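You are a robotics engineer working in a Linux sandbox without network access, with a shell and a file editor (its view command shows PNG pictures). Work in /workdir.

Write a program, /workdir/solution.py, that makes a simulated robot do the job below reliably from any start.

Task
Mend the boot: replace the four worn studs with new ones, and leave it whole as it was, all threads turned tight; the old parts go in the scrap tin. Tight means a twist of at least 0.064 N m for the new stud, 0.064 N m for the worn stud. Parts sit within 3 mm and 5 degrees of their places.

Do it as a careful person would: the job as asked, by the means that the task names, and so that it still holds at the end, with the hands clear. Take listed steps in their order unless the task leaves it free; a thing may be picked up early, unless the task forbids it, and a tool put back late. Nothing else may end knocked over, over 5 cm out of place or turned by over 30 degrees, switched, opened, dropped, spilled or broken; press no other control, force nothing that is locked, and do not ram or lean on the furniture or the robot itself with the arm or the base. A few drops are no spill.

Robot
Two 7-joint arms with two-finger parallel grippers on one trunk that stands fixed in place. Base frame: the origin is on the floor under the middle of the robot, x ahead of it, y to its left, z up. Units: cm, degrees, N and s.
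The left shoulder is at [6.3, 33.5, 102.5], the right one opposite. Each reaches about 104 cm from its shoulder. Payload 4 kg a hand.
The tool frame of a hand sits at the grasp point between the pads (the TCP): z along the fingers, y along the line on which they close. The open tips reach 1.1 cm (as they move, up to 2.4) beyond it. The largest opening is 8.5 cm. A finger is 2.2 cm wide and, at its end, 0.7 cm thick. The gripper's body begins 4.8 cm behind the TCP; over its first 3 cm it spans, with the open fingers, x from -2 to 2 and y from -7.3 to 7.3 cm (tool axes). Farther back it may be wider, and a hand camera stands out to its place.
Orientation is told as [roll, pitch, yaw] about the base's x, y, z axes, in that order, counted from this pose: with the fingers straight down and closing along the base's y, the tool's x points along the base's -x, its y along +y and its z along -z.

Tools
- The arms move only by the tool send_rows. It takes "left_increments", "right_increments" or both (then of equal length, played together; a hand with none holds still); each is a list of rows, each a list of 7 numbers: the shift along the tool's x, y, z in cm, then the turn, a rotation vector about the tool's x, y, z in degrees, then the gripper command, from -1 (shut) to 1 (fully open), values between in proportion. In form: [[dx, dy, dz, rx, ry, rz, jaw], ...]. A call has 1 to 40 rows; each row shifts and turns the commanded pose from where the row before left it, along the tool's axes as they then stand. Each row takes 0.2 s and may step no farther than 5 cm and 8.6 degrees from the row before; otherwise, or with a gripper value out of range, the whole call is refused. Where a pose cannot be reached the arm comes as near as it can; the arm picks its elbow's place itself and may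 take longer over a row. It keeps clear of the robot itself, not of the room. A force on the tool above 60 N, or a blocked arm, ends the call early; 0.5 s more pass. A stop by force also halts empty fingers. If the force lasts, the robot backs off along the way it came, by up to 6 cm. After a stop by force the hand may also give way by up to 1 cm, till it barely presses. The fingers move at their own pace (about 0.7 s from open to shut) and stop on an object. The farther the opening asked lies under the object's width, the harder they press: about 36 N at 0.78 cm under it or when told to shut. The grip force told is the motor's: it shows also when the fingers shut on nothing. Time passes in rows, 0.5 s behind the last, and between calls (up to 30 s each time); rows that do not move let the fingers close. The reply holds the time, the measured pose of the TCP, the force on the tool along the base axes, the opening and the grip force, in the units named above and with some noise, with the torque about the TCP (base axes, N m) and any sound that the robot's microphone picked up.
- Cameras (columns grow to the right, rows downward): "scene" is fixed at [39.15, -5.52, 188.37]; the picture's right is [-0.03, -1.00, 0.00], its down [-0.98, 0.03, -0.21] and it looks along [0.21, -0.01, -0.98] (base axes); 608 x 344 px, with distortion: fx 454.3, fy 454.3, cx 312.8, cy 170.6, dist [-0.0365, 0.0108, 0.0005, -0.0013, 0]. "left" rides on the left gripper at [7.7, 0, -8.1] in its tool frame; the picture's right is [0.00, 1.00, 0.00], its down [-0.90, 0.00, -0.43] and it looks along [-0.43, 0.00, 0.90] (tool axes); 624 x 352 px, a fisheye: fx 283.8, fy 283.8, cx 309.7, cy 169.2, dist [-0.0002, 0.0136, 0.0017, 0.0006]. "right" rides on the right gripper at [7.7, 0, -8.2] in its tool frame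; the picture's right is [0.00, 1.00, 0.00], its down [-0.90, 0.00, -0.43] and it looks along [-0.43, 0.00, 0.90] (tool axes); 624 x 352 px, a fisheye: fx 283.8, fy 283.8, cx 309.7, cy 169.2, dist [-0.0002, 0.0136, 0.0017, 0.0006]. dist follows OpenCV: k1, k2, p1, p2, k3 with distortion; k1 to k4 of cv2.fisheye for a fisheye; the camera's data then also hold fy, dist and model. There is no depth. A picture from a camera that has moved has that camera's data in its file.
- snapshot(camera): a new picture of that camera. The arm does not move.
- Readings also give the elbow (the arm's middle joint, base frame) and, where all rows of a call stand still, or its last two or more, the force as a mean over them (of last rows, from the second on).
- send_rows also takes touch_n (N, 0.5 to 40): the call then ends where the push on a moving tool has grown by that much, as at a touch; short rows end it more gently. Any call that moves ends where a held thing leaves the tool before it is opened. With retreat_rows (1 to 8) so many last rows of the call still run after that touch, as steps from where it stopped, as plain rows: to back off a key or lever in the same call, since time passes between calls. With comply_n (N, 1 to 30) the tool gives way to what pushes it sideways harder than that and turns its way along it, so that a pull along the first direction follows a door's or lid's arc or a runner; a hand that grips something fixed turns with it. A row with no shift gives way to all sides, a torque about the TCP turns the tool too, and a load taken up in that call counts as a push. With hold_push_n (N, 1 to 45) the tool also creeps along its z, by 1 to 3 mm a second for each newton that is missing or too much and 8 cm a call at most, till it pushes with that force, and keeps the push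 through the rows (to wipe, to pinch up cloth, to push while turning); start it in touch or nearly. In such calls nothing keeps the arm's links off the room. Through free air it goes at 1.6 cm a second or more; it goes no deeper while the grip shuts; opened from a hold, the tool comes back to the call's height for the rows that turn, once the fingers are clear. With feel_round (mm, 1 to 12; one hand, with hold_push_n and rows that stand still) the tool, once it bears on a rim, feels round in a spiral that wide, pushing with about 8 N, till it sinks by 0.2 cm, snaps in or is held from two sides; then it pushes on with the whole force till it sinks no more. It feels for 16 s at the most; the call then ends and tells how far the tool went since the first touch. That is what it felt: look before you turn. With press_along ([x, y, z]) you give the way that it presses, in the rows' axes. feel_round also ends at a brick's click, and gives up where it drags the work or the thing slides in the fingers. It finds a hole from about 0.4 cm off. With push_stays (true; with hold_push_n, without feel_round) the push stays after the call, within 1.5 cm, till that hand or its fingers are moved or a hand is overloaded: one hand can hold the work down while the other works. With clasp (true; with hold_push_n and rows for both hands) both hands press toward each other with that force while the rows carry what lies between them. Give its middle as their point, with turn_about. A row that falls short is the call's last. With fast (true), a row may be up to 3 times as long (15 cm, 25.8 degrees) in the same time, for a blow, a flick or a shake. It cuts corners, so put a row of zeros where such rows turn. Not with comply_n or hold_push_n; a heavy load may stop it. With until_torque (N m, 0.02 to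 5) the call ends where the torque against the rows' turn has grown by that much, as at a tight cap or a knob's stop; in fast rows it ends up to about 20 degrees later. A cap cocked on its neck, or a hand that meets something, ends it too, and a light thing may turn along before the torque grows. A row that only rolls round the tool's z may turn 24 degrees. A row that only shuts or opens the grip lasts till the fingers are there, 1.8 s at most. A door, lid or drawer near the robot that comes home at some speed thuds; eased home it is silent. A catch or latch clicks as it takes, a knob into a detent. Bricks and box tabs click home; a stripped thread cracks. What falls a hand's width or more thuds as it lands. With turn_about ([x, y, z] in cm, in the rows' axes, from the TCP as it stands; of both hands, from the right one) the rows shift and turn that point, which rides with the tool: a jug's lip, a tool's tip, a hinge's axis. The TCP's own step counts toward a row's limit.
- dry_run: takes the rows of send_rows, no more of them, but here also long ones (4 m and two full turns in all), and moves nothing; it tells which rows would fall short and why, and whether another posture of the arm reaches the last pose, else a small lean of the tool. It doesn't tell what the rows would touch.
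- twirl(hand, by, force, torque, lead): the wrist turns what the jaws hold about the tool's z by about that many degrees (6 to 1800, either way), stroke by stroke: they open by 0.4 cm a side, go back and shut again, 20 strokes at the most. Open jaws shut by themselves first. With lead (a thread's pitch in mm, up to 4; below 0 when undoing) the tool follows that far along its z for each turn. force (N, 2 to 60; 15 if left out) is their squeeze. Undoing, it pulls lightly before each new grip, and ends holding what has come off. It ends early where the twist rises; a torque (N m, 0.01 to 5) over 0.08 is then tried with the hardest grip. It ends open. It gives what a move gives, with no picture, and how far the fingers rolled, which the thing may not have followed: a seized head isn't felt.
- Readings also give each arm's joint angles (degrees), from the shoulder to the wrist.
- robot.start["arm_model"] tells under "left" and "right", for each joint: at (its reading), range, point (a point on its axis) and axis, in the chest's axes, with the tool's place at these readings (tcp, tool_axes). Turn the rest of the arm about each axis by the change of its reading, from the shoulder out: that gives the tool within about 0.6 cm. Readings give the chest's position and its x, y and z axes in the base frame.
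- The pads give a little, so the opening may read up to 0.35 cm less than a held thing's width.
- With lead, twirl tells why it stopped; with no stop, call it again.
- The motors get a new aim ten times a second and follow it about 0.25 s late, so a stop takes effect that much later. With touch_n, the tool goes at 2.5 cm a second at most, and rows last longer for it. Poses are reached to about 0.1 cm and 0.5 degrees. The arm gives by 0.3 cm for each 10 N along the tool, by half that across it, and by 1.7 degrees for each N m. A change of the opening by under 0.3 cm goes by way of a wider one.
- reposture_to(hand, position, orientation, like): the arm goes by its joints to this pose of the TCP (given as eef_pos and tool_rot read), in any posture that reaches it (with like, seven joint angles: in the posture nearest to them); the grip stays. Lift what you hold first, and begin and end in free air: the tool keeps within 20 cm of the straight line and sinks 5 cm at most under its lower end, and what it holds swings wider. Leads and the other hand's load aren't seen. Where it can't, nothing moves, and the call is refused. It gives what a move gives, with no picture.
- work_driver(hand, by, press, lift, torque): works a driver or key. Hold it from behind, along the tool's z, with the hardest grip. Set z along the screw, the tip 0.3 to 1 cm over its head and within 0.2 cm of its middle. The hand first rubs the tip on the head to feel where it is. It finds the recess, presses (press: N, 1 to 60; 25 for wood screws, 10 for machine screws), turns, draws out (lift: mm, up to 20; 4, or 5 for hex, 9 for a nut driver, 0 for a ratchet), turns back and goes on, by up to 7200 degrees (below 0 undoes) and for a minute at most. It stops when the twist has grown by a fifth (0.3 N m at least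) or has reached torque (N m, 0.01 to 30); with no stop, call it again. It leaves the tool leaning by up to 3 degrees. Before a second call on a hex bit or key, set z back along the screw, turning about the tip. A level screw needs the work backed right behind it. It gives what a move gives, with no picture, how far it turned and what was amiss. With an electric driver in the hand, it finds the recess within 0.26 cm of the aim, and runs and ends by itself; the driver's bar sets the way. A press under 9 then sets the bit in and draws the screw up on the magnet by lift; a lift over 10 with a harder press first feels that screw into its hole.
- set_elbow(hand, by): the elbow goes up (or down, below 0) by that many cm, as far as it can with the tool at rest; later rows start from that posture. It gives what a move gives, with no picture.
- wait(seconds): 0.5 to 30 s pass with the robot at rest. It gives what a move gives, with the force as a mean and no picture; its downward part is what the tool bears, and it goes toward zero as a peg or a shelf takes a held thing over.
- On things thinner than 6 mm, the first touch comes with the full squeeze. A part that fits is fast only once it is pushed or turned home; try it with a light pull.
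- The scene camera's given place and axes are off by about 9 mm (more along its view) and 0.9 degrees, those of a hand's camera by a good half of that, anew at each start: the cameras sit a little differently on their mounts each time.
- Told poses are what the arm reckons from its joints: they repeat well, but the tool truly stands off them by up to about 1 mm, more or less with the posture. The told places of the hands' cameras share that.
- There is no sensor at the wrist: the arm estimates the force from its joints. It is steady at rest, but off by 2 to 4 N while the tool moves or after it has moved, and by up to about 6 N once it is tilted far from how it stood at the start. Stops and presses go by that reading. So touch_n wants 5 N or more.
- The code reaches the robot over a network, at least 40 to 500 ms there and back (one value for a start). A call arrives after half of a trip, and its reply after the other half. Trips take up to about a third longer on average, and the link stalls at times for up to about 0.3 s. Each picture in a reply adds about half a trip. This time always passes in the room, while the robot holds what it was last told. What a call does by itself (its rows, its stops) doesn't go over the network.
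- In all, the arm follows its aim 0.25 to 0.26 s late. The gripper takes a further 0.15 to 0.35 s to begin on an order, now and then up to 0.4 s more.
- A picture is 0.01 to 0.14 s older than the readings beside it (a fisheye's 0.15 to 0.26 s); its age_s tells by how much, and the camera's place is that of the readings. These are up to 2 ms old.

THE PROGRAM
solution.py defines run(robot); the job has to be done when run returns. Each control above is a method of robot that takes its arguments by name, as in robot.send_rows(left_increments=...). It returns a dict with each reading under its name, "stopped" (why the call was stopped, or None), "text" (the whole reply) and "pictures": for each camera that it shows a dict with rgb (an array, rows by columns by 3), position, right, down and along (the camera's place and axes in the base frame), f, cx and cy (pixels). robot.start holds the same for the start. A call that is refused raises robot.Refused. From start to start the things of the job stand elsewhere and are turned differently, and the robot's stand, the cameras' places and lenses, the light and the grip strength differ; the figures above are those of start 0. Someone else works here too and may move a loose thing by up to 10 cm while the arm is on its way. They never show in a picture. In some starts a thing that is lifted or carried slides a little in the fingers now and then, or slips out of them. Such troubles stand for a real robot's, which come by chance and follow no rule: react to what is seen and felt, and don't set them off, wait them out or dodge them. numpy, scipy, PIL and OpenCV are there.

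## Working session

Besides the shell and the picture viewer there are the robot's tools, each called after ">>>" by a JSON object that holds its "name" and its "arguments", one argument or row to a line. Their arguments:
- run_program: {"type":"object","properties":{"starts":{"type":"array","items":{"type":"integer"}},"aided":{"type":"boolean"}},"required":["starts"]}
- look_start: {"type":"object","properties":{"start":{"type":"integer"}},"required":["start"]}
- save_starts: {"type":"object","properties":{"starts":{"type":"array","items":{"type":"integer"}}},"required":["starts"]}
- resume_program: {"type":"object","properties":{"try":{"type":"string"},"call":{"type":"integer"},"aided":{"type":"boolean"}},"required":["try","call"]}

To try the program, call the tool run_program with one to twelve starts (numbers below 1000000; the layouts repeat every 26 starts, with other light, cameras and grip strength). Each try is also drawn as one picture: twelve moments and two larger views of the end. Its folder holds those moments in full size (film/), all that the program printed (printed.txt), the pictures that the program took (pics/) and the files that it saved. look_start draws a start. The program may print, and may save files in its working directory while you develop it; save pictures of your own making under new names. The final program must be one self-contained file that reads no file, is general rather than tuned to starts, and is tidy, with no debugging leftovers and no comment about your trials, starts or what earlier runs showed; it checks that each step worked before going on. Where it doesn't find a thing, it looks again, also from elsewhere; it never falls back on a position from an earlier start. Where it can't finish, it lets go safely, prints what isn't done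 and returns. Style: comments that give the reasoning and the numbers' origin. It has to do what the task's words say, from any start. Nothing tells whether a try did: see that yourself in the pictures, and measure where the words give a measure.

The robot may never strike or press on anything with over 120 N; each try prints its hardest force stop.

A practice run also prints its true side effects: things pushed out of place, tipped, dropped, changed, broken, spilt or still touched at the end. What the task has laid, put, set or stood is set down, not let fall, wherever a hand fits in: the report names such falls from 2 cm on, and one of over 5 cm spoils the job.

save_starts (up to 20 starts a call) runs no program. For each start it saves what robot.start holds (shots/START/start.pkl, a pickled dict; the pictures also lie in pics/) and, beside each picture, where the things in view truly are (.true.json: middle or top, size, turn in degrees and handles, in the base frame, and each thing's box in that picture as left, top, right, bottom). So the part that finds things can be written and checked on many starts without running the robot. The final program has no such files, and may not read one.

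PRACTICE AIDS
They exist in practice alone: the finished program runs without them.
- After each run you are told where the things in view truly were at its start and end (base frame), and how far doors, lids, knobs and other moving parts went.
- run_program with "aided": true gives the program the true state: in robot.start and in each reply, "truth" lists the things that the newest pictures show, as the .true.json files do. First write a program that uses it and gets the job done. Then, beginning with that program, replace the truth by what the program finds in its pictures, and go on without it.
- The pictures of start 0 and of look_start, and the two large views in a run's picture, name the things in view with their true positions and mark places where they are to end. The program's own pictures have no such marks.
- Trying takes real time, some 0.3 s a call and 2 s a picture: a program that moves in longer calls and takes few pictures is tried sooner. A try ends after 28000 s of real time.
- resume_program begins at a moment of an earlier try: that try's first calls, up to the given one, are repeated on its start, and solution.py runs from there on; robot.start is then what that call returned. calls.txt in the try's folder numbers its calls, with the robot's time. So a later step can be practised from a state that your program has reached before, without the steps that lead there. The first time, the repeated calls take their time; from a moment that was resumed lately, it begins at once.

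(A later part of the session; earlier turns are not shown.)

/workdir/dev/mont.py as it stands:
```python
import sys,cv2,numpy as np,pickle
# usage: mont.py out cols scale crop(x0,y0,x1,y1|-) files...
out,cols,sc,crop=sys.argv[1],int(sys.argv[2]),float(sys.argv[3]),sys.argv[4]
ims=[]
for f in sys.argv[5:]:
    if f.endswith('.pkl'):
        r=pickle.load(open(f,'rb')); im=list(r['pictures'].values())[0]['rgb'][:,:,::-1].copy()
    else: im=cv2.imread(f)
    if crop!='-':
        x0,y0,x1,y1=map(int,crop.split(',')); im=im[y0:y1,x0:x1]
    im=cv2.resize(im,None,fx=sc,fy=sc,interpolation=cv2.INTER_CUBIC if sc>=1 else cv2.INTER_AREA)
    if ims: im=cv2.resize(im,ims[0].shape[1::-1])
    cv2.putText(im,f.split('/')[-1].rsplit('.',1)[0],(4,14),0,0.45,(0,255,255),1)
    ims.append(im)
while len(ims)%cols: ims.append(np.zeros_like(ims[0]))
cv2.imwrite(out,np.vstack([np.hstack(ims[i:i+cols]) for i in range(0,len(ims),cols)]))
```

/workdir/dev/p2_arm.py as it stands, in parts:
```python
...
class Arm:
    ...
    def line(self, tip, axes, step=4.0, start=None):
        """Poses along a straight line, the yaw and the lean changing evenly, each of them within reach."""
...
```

>>> {"name": "run_program", "arguments": {
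  "starts": [0,9,2,14,15,16],
  "aided": true
}}

```text
start 0: the program ran to its end; ended at 197 s after 100 calls; force stops 0; side effects: stud0 is still touched; picture: runs/010_start0/film.png
truly, at the start (base frame, cm): new stud middle [56.2, -29.8, 76.3], turned 22.0 degrees; new stud middle [72.4, -4.1, 76.3], turned 47.0 degrees; new stud middle [68.7, -19.5, 76.3], turned -29.0 degrees; new stud middle [49.2, -19.3, 76.3], turned -147.0 degrees; new stud middle [60.0, 15.0, 91.4], turned -90.0 degrees; new stud middle [64.0, 15.0, 91.4], turned -90.0 degrees; worn stud middle [59.2, 1.9, 91.0], turned -90.0 degrees; worn stud middle [64.8, 1.9, 91.0], turned -90.0 degrees; worn stud middle [59.3, -3.7, 91.0], turned -90.0 degrees; worn stud middle [64.3, -3.7, 91.0], turned -90.0 degrees; scrap tin top [60.7, 28.2, 75.4], turned -96.0 degrees; rugby boot middle [61.9, 4.2, 85.9], turned -90.0 degrees; stud block middle [60.5, -20.0, 75.9], turned -90.0 degrees
truly, at the end (base frame, cm): new stud middle [64.9, 1.9, 96.3], turned 170.0 degrees; new stud middle [68.7, -19.5, 76.3], turned -29.0 degrees; new stud middle [49.2, -19.3, 76.3], turned -147.0 degrees; new stud middle [59.6, 14.9, 91.4], turned -88.0 degrees; new stud middle [63.6, 15.1, 91.4], turned -88.0 degrees; worn stud middle [59.2, 1.8, 91.0], turned -88.0 degrees; worn stud middle [60.5, -21.9, 77.6], turned 129.0 degrees; worn stud middle [59.5, -3.8, 91.0], turned -88.0 degrees; worn stud middle [64.5, -3.6, 91.0], turned -88.0 degrees; scrap tin top [60.7, 28.2, 75.4], turned -96.0 degrees; rugby boot middle [61.9, 4.2, 85.9], turned -88.0 degrees; iron boot jack middle [62.0, 6.0, 82.0], turned -90.0 degrees; black polish lid middle [81.0, 1.0, 76.4], turned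 -80.0 degrees; black polish tin middle [81.0, 1.0, 75.8], turned -80.0 degrees; canvas white lid middle [80.0, 11.0, 76.4], turned -105.0 degrees; canvas white tin middle [80.0, 11.0, 75.8], turned -105.0 degrees

start 9: the program crashed; ended at 150 s after 77 calls; force stops 0; side effects: stud worn1 is still touched; picture: runs/010_start9/film.png
truly, at the start (base frame, cm): new stud middle [50.2, -28.9, 76.3], turned -171.0 degrees; new stud middle [52.6, -21.9, 76.3], turned -2.0 degrees; new stud middle [69.0, -34.8, 76.3], turned 154.0 degrees; new stud middle [51.2, -35.4, 76.3], turned -81.0 degrees; new stud middle [60.0, 5.0, 91.4], turned -90.0 degrees; new stud middle [64.0, 5.0, 91.4], turned -90.0 degrees; worn stud middle [59.2, -8.1, 91.0], turned -90.0 degrees; worn stud middle [64.8, -8.1, 91.0], turned -90.0 degrees; worn stud middle [59.3, -13.7, 91.0], turned -90.0 degrees; worn stud middle [64.3, -13.7, 91.0], turned -90.0 degrees; scrap tin top [57.9, 18.6, 75.4], turned -84.0 degrees; rugby boot middle [61.9, -5.8, 85.9], turned -90.0 degrees
truly, at the end (base frame, cm): new stud middle [50.2, -28.9, 76.3], turned -171.0 degrees; new stud middle [52.6, -21.9, 76.3], turned -2.0 degrees; new stud middle [69.0, -34.8, 76.3], turned 154.0 degrees; new stud middle [51.2, -35.4, 76.3], turned -81.0 degrees; new stud middle [59.6, 4.8, 91.4], turned -88.0 degrees; new stud middle [63.6, 4.9, 91.4], turned -88.0 degrees; worn stud middle [59.2, -8.3, 91.0], turned -88.0 degrees; worn stud middle [64.8, -8.2, 95.4], turned -90.0 degrees; worn stud middle [59.5, -13.9, 91.0], turned -88.0 degrees; worn stud middle [64.5, -13.7, 91.0], turned -88.0 degrees; scrap tin top [57.9, 18.6, 75.4], turned -84.0 degrees; rugby boot middle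 [61.9, -5.9, 85.9], turned -88.0 degrees; iron boot jack middle [62.0, -4.0, 82.0], turned -90.0 degrees; black polish lid middle [81.0, -9.0, 76.4], turned -80.0 degrees; black polish tin middle [81.0, -9.0, 75.8], turned -80.0 degrees; canvas white lid middle [80.0, 1.0, 76.4], turned -105.0 degrees
Traceback (most recent call last):
  File "solution.py", line 435, in run
    blk=np.array([t['centre'] for t in robot.start['truth'] if t['name']=='stud block'][0]); p=blk+[0,-2,0]; p[2]=76.8+.7
                 ~~~~~~~~~~~~~~~~~~~~~~~~~~~~~~~~~~~~~~~~~~~~~~~~~~~~~~~~~~~~~~~~~~~~~~^^^
IndexError: list index out of range

start 2: the program crashed; ended at 224 s after 124 calls; force stops 0; side effects: stud worn1 is still touched; picture: runs/010_start2/film.png
truly, at the start (base frame, cm): new stud middle [58.9, -15.3, 76.3], turned -168.0 degrees; new stud middle [56.9, -33.9, 76.3], turned 76.0 degrees; new stud middle [53.6, -24.3, 76.3], turned 104.0 degrees; new stud middle [72.1, -18.1, 76.3], turned -59.0 degrees; new stud middle [65.0, 10.0, 91.4], turned -90.0 degrees; new stud middle [69.0, 10.0, 91.4], turned -90.0 degrees; worn stud middle [64.2, -3.1, 91.0], turned -90.0 degrees; worn stud middle [69.8, -3.1, 91.0], turned -90.0 degrees; worn stud middle [64.3, -8.7, 91.0], turned -90.0 degrees; worn stud middle [69.3, -8.7, 91.0], turned -90.0 degrees; scrap tin top [67.7, 23.0, 75.4], turned -91.0 degrees; rugby boot middle [66.9, -0.8, 85.9], turned -90.0 degrees; iron boot jack middle [67.0, 1.0, 82.0], turned -90.0 degrees; scrap tin middle [67.7, 23.0, 76.4], turned -91.0 degrees; stud block middle [65.5, -25.0, 75.9], turned -90.0 degrees
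truly, at the end (base frame, cm): new stud middle [58.9, -15.3, 76.3], turned -168.0 degrees; new stud middle [56.9, -33.9, 76.3], turned 76.0 degrees; new stud middle [53.6, -24.3, 76.3], turned 104.0 degrees; new stud middle [72.1, -18.1, 76.3], turned -59.0 degrees; new stud middle [64.8, 9.8, 91.4], turned -90.0 degrees; new stud middle [68.8, 9.8, 91.4], turned -90.0 degrees; worn stud middle [64.0, -3.3, 91.0], turned -90.0 degrees; worn stud middle [68.5, -3.0, 95.3], turned -99.0 degrees; worn stud middle [64.0, -8.9, 91.0], turned -90.0 degrees; worn stud middle [69.0, -8.9, 91.0], turned -90.0 degrees; scrap tin top [67.7, 23.0, 75.4], turned -91.0 degrees; rugby boot middle [66.7, -1.0, 85.9], turned -90.0 degrees; iron boot jack middle [67.0, 1.0, 82.0], turned -90.0 degrees; black polish lid middle [86.0, -4.0, 76.4], turned -80.0 degrees; canvas white lid middle [85.0, 6.0, 76.4], turned -105.0 degrees; stud block middle [65.5, -25.0, 75.9], turned -90.0 degrees
Traceback (most recent call last):
  File "solution.py", line 431, in run
    a.go(tip+4*UP,step=1,rest=2); tell('lifted')
    ~~~~^^^^^^^^^^^^^^^^^^^^^^^^
  File "solution.py", line 267, in go
    raise Trouble(f"the {self.hand} hand did not get there ({stopped or 'out of reach'})")
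<run_path>.Trouble: the right hand did not get there (out of reach)

start 14: the program crashed; ended at 100 s after 49 calls; force stops 0; side effects: none; picture: runs/010_start14/film.png
truly, at the start (base frame, cm): new stud middle [56.4, -38.3, 76.3], turned -93.0 degrees; new stud middle [48.2, -41.2, 76.3], turned 62.0 degrees; new stud middle [58.0, -42.6, 76.3], turned 75.0 degrees; new stud middle [69.4, -21.6, 76.3], turned -71.0 degrees; new stud middle [55.0, 5.0, 91.4], turned -90.0 degrees; new stud middle [59.0, 5.0, 91.4], turned -90.0 degrees; worn stud middle [54.2, -8.1, 91.0], turned -90.0 degrees; worn stud middle [59.8, -8.1, 91.0], turned -90.0 degrees; worn stud middle [54.3, -13.7, 91.0], turned -90.0 degrees; worn stud middle [59.3, -13.7, 91.0], turned -90.0 degrees; scrap tin top [52.5, 19.1, 75.4], turned -91.0 degrees; rugby boot middle [56.9, -5.8, 85.9], turned -90.0 degrees; iron boot jack middle [57.0, -4.0, 82.0], turned -90.0 degrees; scrap tin middle [52.5, 19.1, 76.4], turned -91.0 degrees; canvas white lid middle [75.0, 1.0, 76.4], turned -105.0 degrees; black polish dauber middle [76.2, 13.0, 76.4], turned 10.0 degrees
truly, at the end (base frame, cm): new stud middle [56.4, -38.3, 76.3], turned -93.0 degrees; new stud middle [48.2, -41.2, 76.3], turned 62.0 degrees; new stud middle [58.0, -42.6, 76.3], turned 75.0 degrees; new stud middle [69.4, -21.6, 76.3], turned -71.0 degrees; new stud middle [54.7, 4.8, 91.4], turned -89.0 degrees; new stud middle [58.7, 4.8, 91.4], turned -89.0 degrees; worn stud middle [54.1, -8.3, 91.0], turned -89.0 degrees; worn stud middle [59.7, -8.2, 91.3], turned -135.0 degrees; worn stud middle [54.2, -13.9, 91.0], turned -89.0 degrees; worn stud middle [59.2, -13.9, 91.0], turned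 -89.0 degrees; scrap tin top [52.5, 19.1, 75.4], turned -91.0 degrees; rugby boot middle [56.8, -6.0, 85.9], turned -89.0 degrees; iron boot jack middle [57.0, -4.0, 82.0], turned -90.0 degrees; black polish lid middle [76.0, -9.0, 76.4], turned -80.0 degrees; black polish tin middle [76.0, -9.0, 75.8], turned -80.0 degrees; canvas white lid middle [75.0, 1.0, 76.4], turned -105.0 degrees
Traceback (most recent call last):
  File "solution.py", line 422, in run
    a.send(spin(a,tip,f-half,f+half,lean,rise,rate),rest=1); tip=tip+rise*UP; done+=2*half
    ~~~~~~^^^^^^^^^^^^^^^^^^^^^^^^^^^^^^^^^^^^^^^^^^^^^^^^^
  File "solution.py", line 235, in send
    stopped = self.call("send_rows", **{f"{self.hand}_increments": rows}, **options)
  File "solution.py", line 174, in call
    self.reading = getattr(self.robot, control)(**arguments)
                   ~~~~~~~~~~~~~~~~~~~~~~~~~~~~^^^^^^^^^^^^^
  File "solution.py", line 375, in f
    r = getattr(s.r, name)(**k); s.n += 1
Refused: row 1 steps farther than a row can; nothing moved

start 15: the program crashed; ended at 159 s after 76 calls; force stops 0; side effects: stud worn1 is still touched; picture: runs/010_start15/film.png
truly, at the start (base frame, cm): new stud middle [48.4, -32.8, 76.3], turned -8.0 degrees; new stud middle [50.3, 1.5, 76.3], turned -116.0 degrees; new stud middle [57.5, -42.2, 76.3], turned 117.0 degrees; new stud middle [64.1, -41.6, 76.3], turned 146.0 degrees; new stud middle [60.0, 5.0, 91.4], turned -90.0 degrees; new stud middle [64.0, 5.0, 91.4], turned -90.0 degrees; worn stud middle [59.2, -8.1, 91.0], turned -90.0 degrees; worn stud middle [64.8, -8.1, 91.0], turned -90.0 degrees; worn stud middle [59.3, -13.7, 91.0], turned -90.0 degrees; worn stud middle [64.3, -13.7, 91.0],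 turned -90.0 degrees; scrap tin top [55.4, 19.0, 75.4], turned -91.0 degrees; rugby boot middle [61.9, -5.8, 85.9], turned -90.0 degrees; iron boot jack middle [62.0, -4.0, 82.0], turned -90.0 degrees; scrap tin middle [55.4, 19.0, 76.4], turned -91.0 degrees; canvas white lid middle [80.0, 1.0, 76.4], turned -105.0 degrees; black polish dauber middle [81.2, 13.0, 76.4], turned 10.0 degrees
truly, at the end (base frame, cm): new stud middle [48.4, -32.8, 76.3], turned -8.0 degrees; new stud middle [50.3, 1.5, 76.3], turned -116.0 degrees; new stud middle [57.5, -42.2, 76.3], turned 117.0 degrees; new stud middle [64.1, -41.6, 76.3], turned 146.0 degrees; new stud middle [59.7, 4.9, 91.4], turned -89.0 degrees; new stud middle [63.7, 4.9, 91.4], turned -89.0 degrees; worn stud middle [59.1, -8.2, 91.0], turned -89.0 degrees; worn stud middle [64.6, -8.2, 95.4], turned -91.0 degrees; worn stud middle [59.3, -13.8, 91.0], turned -89.0 degrees; worn stud middle [64.3, -13.8, 91.0], turned -89.0 degrees; scrap tin top [55.4, 19.0, 75.4], turned -91.0 degrees; rugby boot middle [61.8, -5.9, 85.9], turned -89.0 degrees; iron boot jack middle [62.0, -4.0, 82.0], turned -90.0 degrees; black polish lid middle [81.0, -9.0, 76.4], turned -80.0 degrees; black polish tin middle [81.0, -9.0, 75.8], turned -80.0 degrees; canvas white lid middle [80.0, 1.0, 76.4], turned -105.0 degrees
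Traceback (most recent call last):
  File "solution.py", line 435, in run
    blk=np.array([t['centre'] for t in robot.start['truth'] if t['name']=='stud block'][0]); p=blk+[0,-2,0]; p[2]=76.8+.7
                 ~~~~~~~~~~~~~~~~~~~~~~~~~~~~~~~~~~~~~~~~~~~~~~~~~~~~~~~~~~~~~~~~~~~~~~^^^
IndexError: list index out of range

start 16: the program ran to its end; ended at 190 s after 100 calls; force stops 0; side effects: stud0 is still touched; picture: runs/010_start16/film.png
truly, at the start (base frame, cm): new stud middle [67.5, -32.2, 76.3], turned 30.0 degrees; new stud middle [49.6, -0.5, 76.3], turned -55.0 degrees; new stud middle [58.4, -33.2, 76.3], turned -30.0 degrees; new stud middle [71.4, -26.0, 76.3], turned -28.0 degrees; new stud middle [60.0, 10.0, 91.4], turned -90.0 degrees; new stud middle [64.0, 10.0, 91.4], turned -90.0 degrees; worn stud middle [59.2, -3.1, 91.0], turned -90.0 degrees; worn stud middle [64.8, -3.1, 91.0], turned -90.0 degrees; worn stud middle [59.3, -8.7, 91.0], turned -90.0 degrees; worn stud middle [64.3, -8.7, 91.0], turned -90.0 degrees; scrap tin top [65.3, 22.6, 75.4], turned -87.0 degrees; rugby boot middle [61.9, -0.8, 85.9], turned -90.0 degrees; iron boot jack middle [62.0, 1.0, 82.0], turned -90.0 degrees; stud block middle [60.5, -25.0, 75.9], turned -90.0 degrees; scrap tin middle [65.3, 22.6, 76.4], turned -87.0 degrees
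truly, at the end (base frame, cm): new stud middle [65.0, -3.0, 96.4], turned 175.0 degrees; new stud middle [49.6, -0.5, 76.3], turned -55.0 degrees; new stud middle [58.4, -33.2, 76.3], turned -30.0 degrees; new stud middle [71.4, -26.0, 76.3], turned -28.0 degrees; new stud middle [59.6, 9.9, 91.4], turned -88.0 degrees; new stud middle [63.6, 10.0, 91.4], turned -88.0 degrees; worn stud middle [59.2, -3.2, 91.0], turned -88.0 degrees; worn stud middle [60.4, -27.0, 77.6], turned 130.0 degrees; worn stud middle [59.5, -8.8, 91.0], turned -88.0 degrees; worn stud middle [64.5, -8.7, 91.0], turned -88.0 degrees; scrap tin top [65.3, 22.6, 75.4], turned -87.0 degrees; rugby boot middle [61.9, -0.8, 85.9], turned -88.0 degrees; iron boot jack middle [62.0, 1.0, 82.0], turned -90.0 degrees; black polish lid middle [81.0, -4.0, 76.4], turned -80.0 degrees; canvas white lid middle [80.0, 6.0, 76.4], turned -105.0 degrees; stud block middle [60.5, -25.0, 75.9], turned -90.0 degrees
```

```bash
cd /workdir; grep -v "^#[0-9] \|^#1[0-4] " runs/010_start0/log.txt | sed 's/ send_ r//; s/\[(.worn., //; s/, 0)\]/)/g' | cut -c1-165 | head -75; grep -h "==" runs/010_start{2,14}/log.txt | cut -c1-120; tail -3 runs/010_start14/log.txt | cut -c1-300
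```

```text
cal [-0.01, -0.023, -0.21, 0.003, 0.001, -0.009] 0.182 [[59.302, 1.884, 90.726], [64.906, 1.922, 90.726], [59.438, -3.72, 90.726], [64.451, -3.676, 90.726]]
#15 27.2 3  [65.08, 1.81, 97.2] [-1.6, -0.9, 90.6] F [-2.7, 1.2, -0.9] Tz -0.05 w 2.87 0.0 [36, 60, 32, 22, -28, 98, -113] 
#16 28.6 3  [65.0, 1.77, 94.75] [-1.6, -0.9, 90.6] F [0.0, 0.8, -0.4] Tz -0.1 w 2.87 0.2 [37, 59, 32, 29, -28, 93, -111] 
#17 29.9 3  [64.9, 1.88, 94.75] [-1.6, -0.9, 90.6] F [0.1, 0.8, -0.4] Tz -0.14 w 2.87 0.0 [37, 59, 32, 29, -28, 93, -111] 
#18 31.3 3  [64.79, 1.89, 94.77] [-1.6, -0.9, 90.6] F [0.0, 0.8, -0.3] Tz -0.07 w 2.87 0.1 [37, 59, 32, 29, -28, 92, -111] 
#19 32.7 3  [64.8, 1.81, 93.24] [-1.4, -0.8, 90.6] F [-0.4, 1.0, -0.8] Tz -0.02 w 2.87 0.0 [38, 59, 32, 32, -28, 90, -111] 
#20 34.1 3  [64.91, 1.92, 93.35] [-1.4, -0.8, 90.6] F [-1.8, 0.0, 0.2] Tz -0.04 w 2.87 0.1 [38, 60, 32, 31, -28, 91, -111] 
#21 35.4 3  [64.8, 1.93, 93.27] [-1.4, -0.8, 90.6] F [-1.8, 0.0, 0.0] Tz -0.1 w 2.87 0.1 [38, 60, 32, 31, -28, 90, -111] 
  == at [64.8, 1.9, 91.0], -90.0) [([61.9, 4.2, 85.9], -90.0)
#23 38.1 1  [64.8, 1.93, 93.26] [-1.4, -0.8, 90.6] F [-1.5, -0.1, 0.0] Tz -0.06 w 1.77 21.4 [38, 60, 32, 31, -28, 90, -111] 
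#24 43.2 12  [64.89, 1.94, 93.3] [-0.1, -0.1, -29.1] F [-0.3, 0.8, 3.5] Tz 0.09 w 1.77 20.6 [25, 64, -31, 23, 28, 95, 113] 
  == 240 [64.8, 2.0, 91.0], 149.0) [([61.9, 4.2, 85.9], -88.0)
#26 45.2 1  [64.86, 1.95, 93.27] [-0.1, -0.1, -29.2] F [-1.0, -0.4, -0.1] Tz -0.01 w 2.64 0.1 [25, 64, -31, 24, 28, 95, 113] 
#27 50.3 12  [64.88, 2.0, 93.19] [0.0, -0.1, 90.5] F [0.0, 1.1, 1.5] Tz 0.03 w 2.64 0.0 [37, 62, 33, 25, -29, 95, -112] 
#28 51.9 1  [64.87, 2.0, 93.23] [0.0, -0.1, 90.6] F [0.5, 0.8, 1.2] Tz 0.01 w 1.72 20.9 [37, 62, 33, 25, -29, 95, -112] 
#29 57.1 12  [64.88, 1.95, 93.29] [-0.2, -0.1, -29.0] F [0.5, -0.1, -0.3] Tz -0.07 w 1.72 20.6 [25, 64, -31, 23, 27, 95, 113] 
  == 480 [64.8, 2.0, 91.1], 29.0) [([61.9, 4.2, 85.9], -88.0)
#31 59.1 1  [64.86, 1.95, 93.27] [-0.1, -0.1, -29.0] F [-0.1, 0.0, -0.4] Tz -0.11 w 2.64 0.1 [25, 64, -31, 24, 27, 95, 113] 
#32 64.2 12  [64.87, 1.96, 93.31] [-0.1, 0.2, 90.7] F [0.0, 0.4, -1.0] Tz -0.02 w 2.64 0.0 [37, 62, 32, 25, -28, 95, -112] 
#33 65.6 1  [64.87, 1.95, 93.3] [-0.1, 0.3, 90.7] F [0.1, 0.2, -1.2] Tz 0.01 w 1.77 17.1 [37, 62, 32, 25, -28, 95, -112] 
#34 70.6 12  [64.84, 1.94, 93.34] [-0.2, -0.1, -28.8] F [-2.0, 2.2, 2.8] Tz -0.13 w 1.77 17.2 [25, 64, -33, 23, 30, 95, 113] 
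  == 720 [64.8, 1.9, 91.1], -90.0) [([61.9, 4.2, 85.9], -88.0)
#36 72.4 1  [64.84, 1.91, 93.21] [0.2, 0.1, -29.3] F [-1.4, 1.6, -1.4] Tz -0.17 w 2.64 0.0 [24, 64, -33, 24, 29, 94, 112] 
#37 77.5 12  [64.85, 1.93, 93.22] [-0.1, -0.1, 90.9] F [-1.1, -0.3, 0.2] Tz -0.02 w 2.64 0.1 [34, 61, 17, 26, -15, 93, -115] 
#38 78.9 1  [64.86, 1.92, 93.25] [-0.2, -0.1, 90.9] F [-1.3, -0.4, 0.3] Tz -0.01 w 1.77 20.8 [34, 61, 17, 26, -15, 93, -115] 
#39 84.0 12  [64.88, 1.95, 93.3] [0.0, 0.1, -29.0] F [-0.1, -0.7, 3.8] Tz 0.02 w 1.77 21.2 [25, 64, -30, 23, 27, 95, 113] 
  == 960 [64.8, 2.0, 91.2], 149.0) [([61.9, 4.2, 85.9], -88.0)
#41 85.8 1  [64.86, 1.96, 93.25] [0.0, 0.2, -29.0] F [-0.6, -0.9, -0.1] Tz -0.01 w 2.64 0.1 [25, 64, -30, 23, 27, 95, 113] 
#42 90.9 12  [64.92, 2.0, 93.19] [-0.1, 0.1, 90.8] F [-1.4, -0.6, -0.9] Tz -0.12 w 2.64 0.1 [37, 62, 33, 25, -29, 95, -112] 
#43 92.5 1  [64.92, 2.0, 93.21] [0.0, 0.1, 90.8] F [-1.9, -0.6, -0.8] Tz -0.14 w 1.72 21.0 [37, 62, 33, 25, -29, 95, -112] 
#44 97.6 12  [64.86, 1.95, 93.27] [-0.2, -0.1, -29.2] F [-0.6, -0.3, 1.0] Tz 0.1 w 1.72 20.8 [25, 64, -31, 23, 28, 95, 113] 
  == 1200 [64.8, 2.0, 91.2], 28.0, 1)] [([61.9, 4.2, 85.9], -88.0)
#46 99.6 1  [64.85, 1.95, 93.28] [-0.2, -0.1, -29.3] F [-2.0, -1.3, 0.1] Tz 0.06 w 2.64 0.0 [25, 64, -31, 23, 28, 95, 113] 
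#47 104.8 12  [64.88, 1.92, 93.21] [-0.2, 0.0, 90.8] F [-1.4, -0.3, 0.8] Tz -0.04 w 2.64 0.0 [37, 62, 33, 26, -29, 94, -112] 
#48 106.3 1  [64.87, 1.93, 93.23] [-0.2, 0.0, 90.9] F [-1.6, -0.4, 0.8] Tz -0.02 w 1.77 20.9 [37, 62, 33, 26, -29, 94, -112] 
#49 111.5 12  [64.89, 1.94, 93.29] [-0.2, -0.1, -29.0] F [2.4, 0.5, 1.2] Tz -0.15 w 1.77 20.1 [25, 64, -30, 23, 27, 95, 113] 
  == 1440 [64.8, 2.0, 91.3], -91.0) [([61.9, 4.2, 85.9], -88.0)
#51 113.5 1  [64.87, 1.94, 93.27] [-0.2, -0.1, -29.0] F [-0.7, 0.6, 0.3] Tz -0.06 w 2.64 0.0 [25, 64, -30, 23, 27, 95, 113] 
#52 118.6 12  [64.86, 1.99, 93.21] [-0.1, 0.0, 90.6] F [-1.7, 0.8, 2.9] Tz 0.08 w 2.64 0.0 [37, 62, 33, 26, -29, 95, -112] 
#53 120.0 1  [64.87, 2.0, 93.26] [-0.2, 0.0, 90.6] F [-1.8, 1.3, 2.0] Tz 0.08 w 1.77 20.8 [37, 62, 33, 26, -29, 95, -112] 
#54 125.0 12  [64.9, 1.97, 93.3] [-0.2, 0.0, -28.8] F [0.8, -1.1, 1.9] Tz 0.1 w 1.77 20.7 [25, 64, -29, 22, 27, 95, 114] 
  == 1680 [64.8, 2.0, 91.3], 149.0) [([61.9, 4.2, 85.9], -88.0)
#56 126.8 3  [64.91, 1.99, 93.38] [-0.3, 0.0, -29.1] F [-0.3, -1.1, -4.1] Tz 0.11 w 1.77 20.6 [25, 64, -29, 22, 26, 95, 114] 
  == pull [64.8, 2.0, 91.4], 149.0, 1)] [([62.0, 4.2, 86.0], -88.0, 1)]
#58 128.4 2  [64.9, 1.96, 93.32] [-0.2, 0.0, -29.2] F [0.6, -0.4, -0.1] Tz 0.1 w 1.77 20.2 [25, 64, -29, 23, 26, 95, 113] 
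#59 130.1 1  [64.86, 1.99, 93.24] [-0.2, -0.1, -29.2] F [-0.2, 0.5, -0.1] Tz 0.11 w 2.64 0.1 [25, 64, -29, 23, 26, 95, 113] 
#60 135.2 12  [64.9, 1.99, 93.28] [-0.1, -0.1, 90.6] F [-0.8, -0.1, 0.2] Tz 0.07 w 2.64 0.0 [36, 62, 29, 26, -25, 94, -113] 
  == back [64.8, 2.0, 91.3], 148.0) [([61.9, 4.2, 85.9], -88.0)
#62 137.0 1  [64.88, 1.99, 93.29] [-0.1, -0.1, 90.7] F [-0.7, -0.3, 0.6] Tz 0.09 w 1.72 20.4 [36, 62, 29, 26, -25, 94, -113] 
#63 142.1 12  [64.88, 1.97, 93.34] [-0.1, -0.1, -29.0] F [1.0, 1.6, 4.0] Tz 0.01 w 1.72 20.8 [25, 64, -30, 23, 27, 95, 113] 
  == 1920 [64.8, 2.0, 91.4], 28.0) [([61.9, 4.2, 85.9], -88.0)
#65 143.9 3  [64.88, 1.97, 93.4] [-0.3, 0.0, -29.2] F [-0.8, 0.7, -1.4] Tz 0.0 w 1.72 20.4 [25, 64, -30, 22, 27, 96, 113] 
  == pull [64.8, 2.0, 91.5], 28.0, 1)] [([62.0, 4.2, 86.0], -88.0, 1)]
#67 145.4 2  [64.89, 1.99, 93.32] [-0.3, 0.0, -29.3] F [0.4, -0.4, 3.5] Tz 0.03 w 1.72 20.3 [25, 64, -30, 22, 27, 95, 113] 
#68 146.8 1  [64.89, 1.96, 93.23] [0.1, 0.3, -29.3] F [0.0, 0.4, 1.3] Tz -0.01 w 2.64 0.1 [25, 64, -30, 23, 27, 95, 113] 
#69 151.9 12  [64.88, 1.99, 93.25] [-0.1, -0.1, 90.7] F [-1.1, -0.1, 1.1] Tz 0.03 w 2.64 0.1 [36, 62, 29, 26, -25, 94, -113] 
  == back [64.8, 2.0, 91.4], 28.0) [([61.9, 4.2, 85.9], -88.0)
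#71 153.7 1  [64.88, 1.98, 93.23] [-0.1, -0.1, 90.8] F [-1.2, -0.5, 1.1] Tz 0.06 w 1.77 17.0 [36, 62, 29, 26, -25, 94, -113] 
#72 158.8 12  [64.86, 1.99, 93.27] [0.0, -0.1, -29.2] F [-1.7, -0.2, -0.3] Tz -0.09 w 1.77 16.8 [25, 63, -28, 24, 25, 94, 113] 
  == 2160 [64.8, 2.0, 91.4], -92.0) [([61.9, 4.2, 85.9], -88.0)
#74 160.6 3  [64.83, 1.97, 93.55] [0.1, -0.2, -29.3] F [-1.9, 0.2, -0.5] Tz -0.11 w 1.77 17.6 [25, 63, -28, 23, 25, 94, 113] 
  == pull [64.8, 2.0, 91.7], -92.0) [([61.9, 4.2, 85.9], -88.0)
#76 163.0 6  [64.77, 1.92, 97.2] [1.5, -1.0, -29.4] F [-1.2, 0.7, -0.5] Tz -0.15 w 1.77 17.0 [26, 61, -28, 21, 25, 97, 114] 
  == lifted [] [([61.9, 4.2, 85.9], -88.0)
#78 167.8 18  [60.53, -22.03, 98.95] [-0.2, -0.1, -168.4] F [-1.6, -0.2, 0.9] Tz -0.26 w 1.77 17.3 [9, 36, -3, 65, 2, 78, -1] 
#79 169.6 5  [60.61, -21.97, 80.46] [-0.2, 0.0, -168.3] F [0.7, 2.0, 0.0] Tz -0.05 w 1.77 17.6 [9, 47, -3, 80, 2, 51, -1] 
#80 170.6 1  [60.51, -21.95, 79.44] [-0.2, -0.2, -168.3] F [-1.9, 1.0, 0.7] Tz -0.04 w 1.77 17.1 [9, 48, -3, 81, 3, 50, -1] 
#81 171.9 1  [60.51, -21.94, 79.32] [-0.2, -0.2, -168.3] F [-1.0, 0.5, -0.7] Tz -0.05 w 2.99 0.2 [9, 48, -3, 81, 3, 50, -1] 
#82 173.5 4  [60.47, -22.0, 87.39] [-0.2, -0.1, -168.3] F [-0.3, -0.3, 1.1] Tz 0.04 w 2.99 0.0 [9, 42, -3, 77, 2, 61, -1] 
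#84 175.7 5  [56.36, -29.8, 88.92] [-0.1, -0.1, -176.1] F [0.4, -1.2, -2.4] Tz -0.06 w 2.99 0.1 [2, 35, -1, 87, 1, 57, 0] 
#86 177.9 5  [56.39, -29.76, 80.36] [-0.1, -0.1, -176.1] F [-1.0, 0.7, 0.7] Tz 0.05 w 2.99 0.0 [2, 42, -1, 92, 1, 45, 0] 
#87 179.2 3  [56.32, -29.8, 80.96] [0.0, 0.4, -176.6] F [-1.3, 2.0, -1.3] Tz 0.02 w 2.99 0.0 [2, 41, -1, 93, 1, 45, -1] 
#88 180.6 3  [56.32, -29.8, 80.95] [-0.1, -0.1, -176.6] F [-1.5, 0.8, -0.8] Tz 0.07 w 2.99 0.0 [2, 41, -1, 92, 1, 45, -1] 
#90 182.4 3  [56.25, -29.84, 78.21] [-0.1, -0.2, -176.6] F [-0.9, 1.0, -1.3] Tz -0.09 w 2.99 0.0 [2, 44, -1, 93, 1, 42, -1] 
#91 183.8 3  [56.34, -29.77, 78.19] [0.4, -0.2, -176.1] F [-1.1, 1.5, -0.1] Tz -0.07 w 2.99 0.1 [3, 44, -1, 93, 1, 42, -1] 
  == at [('worn', [69.8, -3.1, 91.0], -90.0, 0)] [([66.9, -0.8, 85.9], -90.0, 0)]
  == 130 [('worn', [69.9, -3.5, 91.0], 32.0, 0)] [([67.0, -1.2, 85.9], -89.0, 0)]
  == 260 [('worn', [69.8, -3.1, 91.0], 162.0, 0)] [([66.9, -0.9, 85.9], -88.0, 0)]
  == 390 [('worn', [69.7, -3.4, 91.0], -68.0, 0)] [([66.8, -1.1, 85.9], -89.0, 0)]
  == 520 [('worn', [69.7, -3.2, 91.1], 62.0, 0)] [([66.8, -0.9, 85.9], -89.0, 0)]
  == 650 [('worn', [69.6, -3.4, 91.1], -169.0, 0)] [([66.7, -1.1, 85.9], -90.0, 0)]
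  == 780 [('worn', [69.6, -3.4, 91.2], -38.0, 1)] [([66.8, -1.1, 85.9], -90.0, 1)]
  == 910 [('worn', [69.6, -3.5, 91.2], 92.0, 0)] [([66.7, -1.1, 85.9], -90.0, 0)]
  == 1040 [('worn', [69.6, -3.5, 91.2], -139.0, 1)] [([66.8, -1.2, 85.9], -90.0, 1)]
  == 1170 [('worn', [69.6, -3.5, 91.2], -9.0, 1)] [([66.7, -1.2, 85.9], -90.0, 1)]
  == 1300 [('worn', [69.5, -3.4, 91.3], 124.0, 1)] [([66.8, -1.1, 85.9], -90.0, 1)]
  == 1430 [('worn', [69.5, -3.5, 91.3], -100.0, 1)] [([66.7, -1.2, 85.9], -90.0, 1)]
  == 1560 [('worn', [69.5, -3.4, 91.4], 36.0, 1)] [([66.8, -1.0, 86.0], -90.0, 1)]
  == 1690 [('worn', [69.5, -3.4, 91.5], 168.0, 1)] [([66.8, -1.1, 86.0], -90.0, 2)]
  == pull [('worn', [69.5, -3.4, 91.5], 168.0, 2)] [([66.8, -1.1, 86.0], -90.0, 2)]
  == back [('worn', [69.6, -3.7, 91.3], 159.0, 0)] [([66.7, -1.3, 85.9], -90.0, 0)]
  == 1820 [('worn', [69.5, -3.6, 91.5], -67.0, 2)] [([66.8, -1.2, 86.0], -90.0, 2)]
  == pull [('worn', [69.4, -3.5, 91.7], -66.0, 3)] [([66.9, -1.2, 86.1], -90.0, 3)]
  == back [('worn', [69.6, -3.8, 91.3], -86.0, 0)] [([66.7, -1.5, 85.9], -91.0, 0)]
  == 1950 [('worn', [69.5, -3.5, 91.6], 45.0, 2)] [([66.8, -1.1, 86.0], -90.0, 2)]
  == pull [('worn', [69.3, -3.4, 91.8], 46.0, 4)] [([66.9, -1.1, 86.1], -90.0, 4)]
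  == back [('worn', [69.6, -3.9, 91.4], 23.0, 0)] [([66.8, -1.5, 85.9], -91.0, 0)]
  == 2080 [('worn', [69.5, -3.6, 91.6], 150.0, 2)] [([66.8, -1.2, 86.0], -90.0, 2)]
  == pull [('worn', [69.4, -3.5, 91.7], 150.0, 3)] [([66.9, -1.2, 86.1], -90.0, 3)]
  == back [('worn', [69.6, -3.9, 91.4], 130.0, 0)] [([66.7, -1.5, 85.9], -91.0, 0)]
  == 2210 [('worn', [69.4, -3.5, 91.6], -100.0, 2)] [([66.8, -1.2, 86.0], -90.0, 2)]
  == pull [('worn', [69.3, -3.5, 91.7], -100.0, 2)] [([66.8, -1.2, 86.1], -90.0, 3)]
  == at [('worn', [59.8, -8.1, 91.0], -90.0, 0)] [([56.9, -5.8, 85.9], -90.0, 0)]
  == 280 [('worn', [59.8, -8.3, 91.1], -172.0, 1)] [([56.9, -6.0, 85.9], -89.0, 1)]
  == 560 [('worn', [59.7, -8.2, 91.1], 107.0, 1)] [([56.8, -6.0, 85.9], -89.0, 1)]
  == 840 [('worn', [59.7, -8.3, 91.2], 27.0, 1)] [([56.9, -6.0, 86.0], -89.0, 1)]
  == 1120 [('worn', [59.6, -8.2, 91.3], -53.0, 1)] [([56.8, -5.9, 85.9], -89.0, 1)]
  == 1400 [('worn', [59.7, -8.3, 91.3], -135.0, 1)] [([56.8, -6.0, 85.9], -89.0, 1)]
#46 92.7 send_ r 1  [59.58, -8.22, 93.93] [-0.1, 0.2, -15.3] F [-0.6, -1.1, -0.8] Tz -0.21 w 2.64 0.0 [0, 58, -68, 60, 52, 89, 110] 
#47 97.6 send_ r 13  [59.54, -8.14, 93.85] [0.0, -0.1, 64.8] F [0.8, -1.6, 0.6] Tz -0.16 w 2.64 0.1 [51, 53, 65, 64, -47, 87, -111] 
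#48 99.9 send_ r 1  [59.64, -8.14, 94.43] [0.0, -0.4, 64.9] F [-0.1, -0.8, -0.7] Tz -0.06 w 0.64 0.0 [51, 53, 65, 63, -47, 87, -111] ['stopped in row 1 (right hand): the held thing left the tool; the commanded pose is now the']
```

```bash
cd /workdir; grep -v "==" runs/010_start2/log.txt | sed 's/ send_ r//' | cut -c1-150 | awk 'NR>15 && (NR<32 || NR%9==0)'; echo; grep -v "==" runs/010_start14/log.txt | sed 's/ send_ r//' | cut -c1-190 | awk 'NR>11 && NR<24'; echo; grep  "==" runs/010_start{9,15,16}/log.txt | cut -c14-140 | grep -A1 "at\|1920\|2160"; grep -h held runs/010_start{0,16}/log.txt | cut -c1-200; tail -8 runs/010_start0/log.txt | cut -c1-150
```

```text
#21 31.4 3  [69.57, -3.07, 93.32] [-1.6, 8.9, 139.6] F [0.7, -0.3, 1.4] Tz 0.03 w 2.81 0.1 [35, 60, 29, 31, -18, 85, -60] 
#23 32.6 1  [69.57, -3.07, 93.33] [-1.6, 8.9, 139.6] F [1.0, 0.1, 2.0] Tz -0.01 w 1.76 16.3 [35, 60, 29, 31, -18, 86, -60] 
#24 36.6 17  [69.88, -3.72, 93.34] [-0.1, 7.7, -90.3] F [-0.1, 0.5, 1.4] Tz 0.0 w 1.73 16.4 [21, 62, 2, 23, -9, 91, 68] 
#26 37.9 1  [69.88, -3.72, 93.35] [-0.1, 7.7, -90.3] F [0.5, 1.1, 1.7] Tz 0.0 w 2.64 0.1 [21, 62, 2, 23, -9, 91, 68] 
#27 41.8 17  [69.58, -3.14, 93.38] [0.3, 7.9, 139.8] F [0.0, 0.2, 0.1] Tz -0.04 w 2.64 0.1 [33, 63, 29, 24, -18, 92, -61] 
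#28 43.0 1  [69.57, -3.16, 93.38] [0.3, 7.9, 139.8] F [-0.6, 0.0, 0.1] Tz -0.05 w 1.76 16.1 [33, 63, 29, 24, -18, 92, -61] 
#29 47.0 17  [69.82, -3.7, 93.38] [0.3, 7.8, -90.2] F [2.4, 0.6, 3.1] Tz 0.07 w 1.76 16.6 [22, 61, 3, 25, -9, 89, 68] 
#31 48.2 1  [69.77, -3.69, 93.33] [0.1, 7.8, -90.2] F [0.7, 0.7, 0.5] Tz 0.05 w 2.64 0.2 [22, 61, 3, 25, -9, 90, 68] 
#32 52.2 17  [69.49, -3.14, 93.32] [0.1, 8.0, 139.7] F [1.5, -0.2, 0.4] Tz -0.14 w 2.64 0.1 [33, 62, 28, 25, -17, 91, -62] 
#33 53.3 1  [69.52, -3.12, 93.33] [0.0, 8.0, 139.7] F [0.9, 0.5, 0.4] Tz -0.13 w 1.76 16.5 [33, 62, 27, 25, -17, 91, -62] 
#34 57.3 17  [69.71, -3.75, 93.36] [0.0, 7.8, -90.2] F [0.6, 0.8, 1.3] Tz 0.0 w 1.76 16.7 [21, 61, 1, 25, -8, 90, 68] 
#36 58.5 1  [69.71, -3.75, 93.36] [0.0, 7.8, -90.2] F [1.9, 1.6, 0.9] Tz 0.01 w 2.64 0.1 [21, 61, 1, 25, -8, 90, 68] 
#37 62.5 17  [69.42, -3.24, 93.35] [0.2, 8.0, 139.6] F [0.9, -0.6, 1.0] Tz -0.18 w 2.64 0.1 [34, 62, 29, 25, -18, 91, -61] 
#38 63.6 1  [69.38, -3.14, 93.33] [0.2, 8.0, 139.7] F [0.3, 0.8, 0.2] Tz -0.17 w 1.76 16.0 [34, 62, 29, 25, -18, 91, -61] 
#39 67.6 17  [69.64, -3.77, 93.35] [0.2, 7.9, -90.3] F [1.9, 0.4, 1.9] Tz -0.01 w 1.76 16.5 [21, 61, 1, 26, -8, 89, 68] 
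#41 68.9 1  [69.63, -3.77, 93.34] [0.2, 7.9, -90.3] F [1.0, -0.2, 0.5] Tz -0.02 w 2.64 0.1 [21, 61, 1, 26, -8, 89, 68] 
#47 83.1 17  [69.24, -3.3, 93.31] [0.1, 8.3, 139.8] F [1.7, 0.9, -0.8] Tz -0.02 w 2.64 0.0 [34, 61, 30, 28, -19, 89, -61] 
#58 106.5 1  [69.18, -3.26, 93.3] [0.2, 8.4, 139.9] F [3.4, 0.7, 0.0] Tz 0.01 w 1.76 16.0 [34, 61, 29, 28, -18, 89, -61] 
#69 132.0 17  [69.49, -4.16, 93.48] [0.7, 7.9, -90.0] F [9.1, 0.6, 1.6] Tz -0.12 w 1.73 15.9 [20, 59, -1, 29, -5, 87, 68] 
#81 157.1 1  [69.47, -4.33, 93.49] [0.7, 7.7, -90.2] F [-0.1, 1.9, 0.0] Tz -0.01 w 2.64 0.2 [20, 59, -3, 29, -4, 87, 67] 
#93 179.9 17  [69.45, -4.56, 93.52] [1.0, 7.4, -90.4] F [10.7, -1.2, 0.3] Tz -0.18 w 1.76 16.9 [20, 58, -4, 31, -2, 86, 67] 
#107 197.0 1  [69.3, -4.53, 93.79] [1.1, 7.8, -90.3] F [0.5, -0.1, 1.4] Tz -0.03 w 2.64 0.1 [19, 58, -5, 31, -2, 85, 67] 
#120 220.5 17  [69.33, -4.76, 93.57] [1.1, 7.4, -90.8] F [14.4, -2.3, 1.6] Tz -0.16 w 1.73 16.8 [19, 58, -8, 32, 0, 85, 66] 

#17 29.2 3  [59.62, -8.16, 94.77] [0.2, 0.0, 64.9] F [1.4, -1.2, -0.5] Tz -0.25 w 2.8 0.0 [42, 46, 40, 62, -28, 80, -122] 
#18 30.3 3  [59.51, -8.11, 94.8] [-0.3, 0.1, 64.9] F [1.3, -1.5, -0.5] Tz -0.33 w 2.8 0.0 [43, 46, 40, 62, -28, 80, -122] 
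#19 31.5 3  [59.49, -8.19, 93.34] [-0.2, 0.1, 64.9] F [-0.4, -1.6, -1.0] Tz -0.12 w 2.8 0.0 [43, 46, 40, 64, -28, 78, -122] 
#20 32.7 3  [59.58, -8.08, 93.27] [-0.2, 0.1, 64.9] F [-1.4, -1.0, -0.4] Tz -0.05 w 2.8 0.1 [43, 46, 40, 64, -28, 78, -122] 
#21 33.9 3  [59.56, -8.18, 93.28] [0.2, 0.0, 64.9] F [-1.2, 0.8, -0.4] Tz -0.06 w 2.8 0.1 [42, 46, 39, 63, -28, 78, -121] 
#23 35.2 1  [59.58, -8.19, 93.3] [0.2, 0.0, 64.9] F [-1.0, 0.9, -1.0] Tz -0.11 w 1.76 18.4 [42, 46, 39, 63, -28, 78, -121] 
#24 40.9 13  [59.53, -8.19, 93.45] [0.0, 0.2, -15.3] F [0.9, -1.0, -1.2] Tz -0.24 w 1.76 18.1 [0, 60, -71, 61, 55, 89, 109] 
#26 43.2 1  [59.51, -8.15, 93.45] [0.0, 0.2, -15.3] F [0.1, 0.0, 0.0] Tz -0.27 w 2.64 0.1 [0, 60, -71, 61, 54, 89, 109] 
#27 48.0 13  [59.53, -8.14, 93.45] [0.0, -0.1, 64.8] F [-0.3, -1.2, -0.9] Tz 0.03 w 2.64 0.1 [51, 54, 65, 64, -47, 86, -111] 
#28 49.2 1  [59.58, -8.19, 93.48] [-0.1, -0.1, 64.9] F [0.0, -1.9, -0.9] Tz 0.07 w 1.72 18.7 [51, 54, 65, 64, -47, 86, -111] 
#29 54.1 13  [59.58, -8.21, 93.58] [0.1, 0.2, -15.1] F [0.0, -0.3, -0.5] Tz -0.21 w 1.72 18.2 [0, 58, -68, 61, 52, 88, 110] 
#31 55.6 1  [59.58, -8.21, 93.58] [0.2, 0.2, -15.2] F [-0.7, -1.0, 0.0] Tz -0.2 w 2.64 0.0 [0, 58, -68, 61, 52, 88, 110] 

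t9/log.txt:  == at [('worn', [64.8, -8.1, 91.0], -90.0, 0)] [([61.9, -5.8, 85.9], -90.0, 0)]
t9/log.txt:  == 240 [('worn', [64.8, -8.3, 91.0], 150.0, 0)] [([61.9, -6.0, 85.9], -89.0, 0)]
--
t9/log.txt:  == 1920 [('worn', [64.8, -8.2, 91.4], 30.0, 0)] [([61.9, -6.0, 85.9], -88.0, 0)]
t9/log.txt:  == pull [('worn', [64.8, -8.2, 91.5], 30.0, 1)] [([62.0, -6.0, 86.0], -88.0, 1)]
--
t9/log.txt:  == 2160 [('worn', [64.8, -8.1, 91.4], -90.0, 1)] [([61.9, -5.9, 85.9], -88.0, 0)]
t9/log.txt:  == pull [('worn', [64.8, -8.1, 91.7], -90.0, 1)] [([61.9, -5.9, 85.9], -88.0, 0)]
--
t15/log.txt:  == at [('worn', [64.8, -8.1, 91.0], -90.0, 0)] [([61.9, -5.8, 85.9], -90.0, 0)]
t15/log.txt:  == 240 [('worn', [64.7, -8.3, 91.0], 150.0, 0)] [([61.9, -6.0, 85.9], -89.0, 0)]
--
t15/log.txt:  == 1920 [('worn', [64.7, -8.3, 91.4], 30.0, 0)] [([61.8, -6.0, 85.9], -89.0, 0)]
t15/log.txt:  == pull [('worn', [64.7, -8.3, 91.6], 30.0, 2)] [([62.0, -6.0, 86.0], -89.0, 2)]
--
t15/log.txt:  == 2160 [('worn', [64.6, -8.1, 91.4], -91.0, 0)] [([61.8, -5.9, 85.9], -89.0, 0)]
t15/log.txt:  == pull [('worn', [64.6, -8.1, 91.7], -91.0, 0)] [([61.8, -5.9, 85.9], -89.0, 0)]
--
t16/log.txt:  == at [('worn', [64.8, -3.1, 91.0], -90.0, 0)] [([61.9, -0.8, 85.9], -90.0, 0)]
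t16/log.txt:  == 240 [('worn', [64.8, -3.0, 91.0], 150.0, 0)] [([61.9, -0.8, 85.9], -89.0, 0)]
--
t16/log.txt:  == 1920 [('worn', [64.8, -3.0, 91.4], 30.0, 0)] [([61.9, -0.8, 85.9], -88.0, 0)]
t16/log.txt:  == pull [('worn', [64.8, -3.0, 91.6], 29.0, 2)] [([62.0, -0.8, 86.0], -88.0, 2)]
--
t16/log.txt:  == 2160 [('worn', [64.9, -3.1, 91.4], -91.0, 0)] [([61.9, -0.8, 85.9], -88.0, 0)]
t16/log.txt:  == pull [('worn', [64.8, -3.1, 91.8], -91.0, 0)] [([61.9, -0.8, 85.9], -88.0, 0)]
held [('new ', [56.2, -29.8, 79.6], 23.0, 3)]
held [('new ', [67.5, -32.1, 79.6], 29.0, 2)]
#91 183.8 send_ r 3  [56.34, -29.77, 78.19] [0.4, -0.2, -176.1] F [-1.1, 1.5, -0.1] Tz -0.07 w 2.99 0.1 [3, 44, -1, 93, 1, 42, -1] 
#92 185.2 send_ r 3  [56.34, -29.78, 78.21] [-0.1, -0.1, -176.1] F [0.0, 0.9, 0.6] Tz -0.09 w 2.99 0.0 [2, 44, -1, 93, 1, 42, 0] 
#94 187.3 send_ r 1  [56.33, -29.78, 78.19] [-0.1, -0.2, -176.1] F [-0.4, 0.9, 0.7] Tz 0.02 w 1.72 17.7 [2, 44, -1, 93, 1, 42, 0] 
#95 188.7 send_ r 3  [56.32, -29.79, 81.45] [-0.1, -0.1, -176.1] F [-1.5, 1.5, 0.1] Tz 0.01 w 1.72 17.3 [2, 41, -1, 92, 1, 46, 0] 
held [('new ', [56.2, -29.8, 79.6], 23.0, 3)]
#97 191.3 send_ r 7  [56.28, -29.84, 99.4] [-0.1, -0.1, -176.1] F [-2.4, 1.7, 1.4] Tz 0.03 w 1.72 17.1 [2, 28, -1, 77, 0, 73, 0] 
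#99 196.7 send_ r 21  [64.74, 1.86, 98.18] [2.2, -1.3, -29.3] F [-1.4, 0.2, 1.4] Tz -0.09 w 1.72 17.2 [25, 60, -28, 22, 24, 97, 114] 
  == over [] [([61.9, 4.2, 85.9], -88.0, 0)]
```

```bash
cd /workdir
tail -3 runs/010_start0/calls.txt | cut -c1-150; python3 dev/mont.py view/a.png 3 1.6 170,90,450,300 runs/010_start0/v00{22,73,75,77,96}.pkl runs/010_start0/v0100.pkl runs/010_start16/v00{77,96}.pkl runs/010_start16/v0100.pkl
```

```text
98 191.6 s snapshot
99 196.7 s send_rows
100 197.0 s snapshot
```

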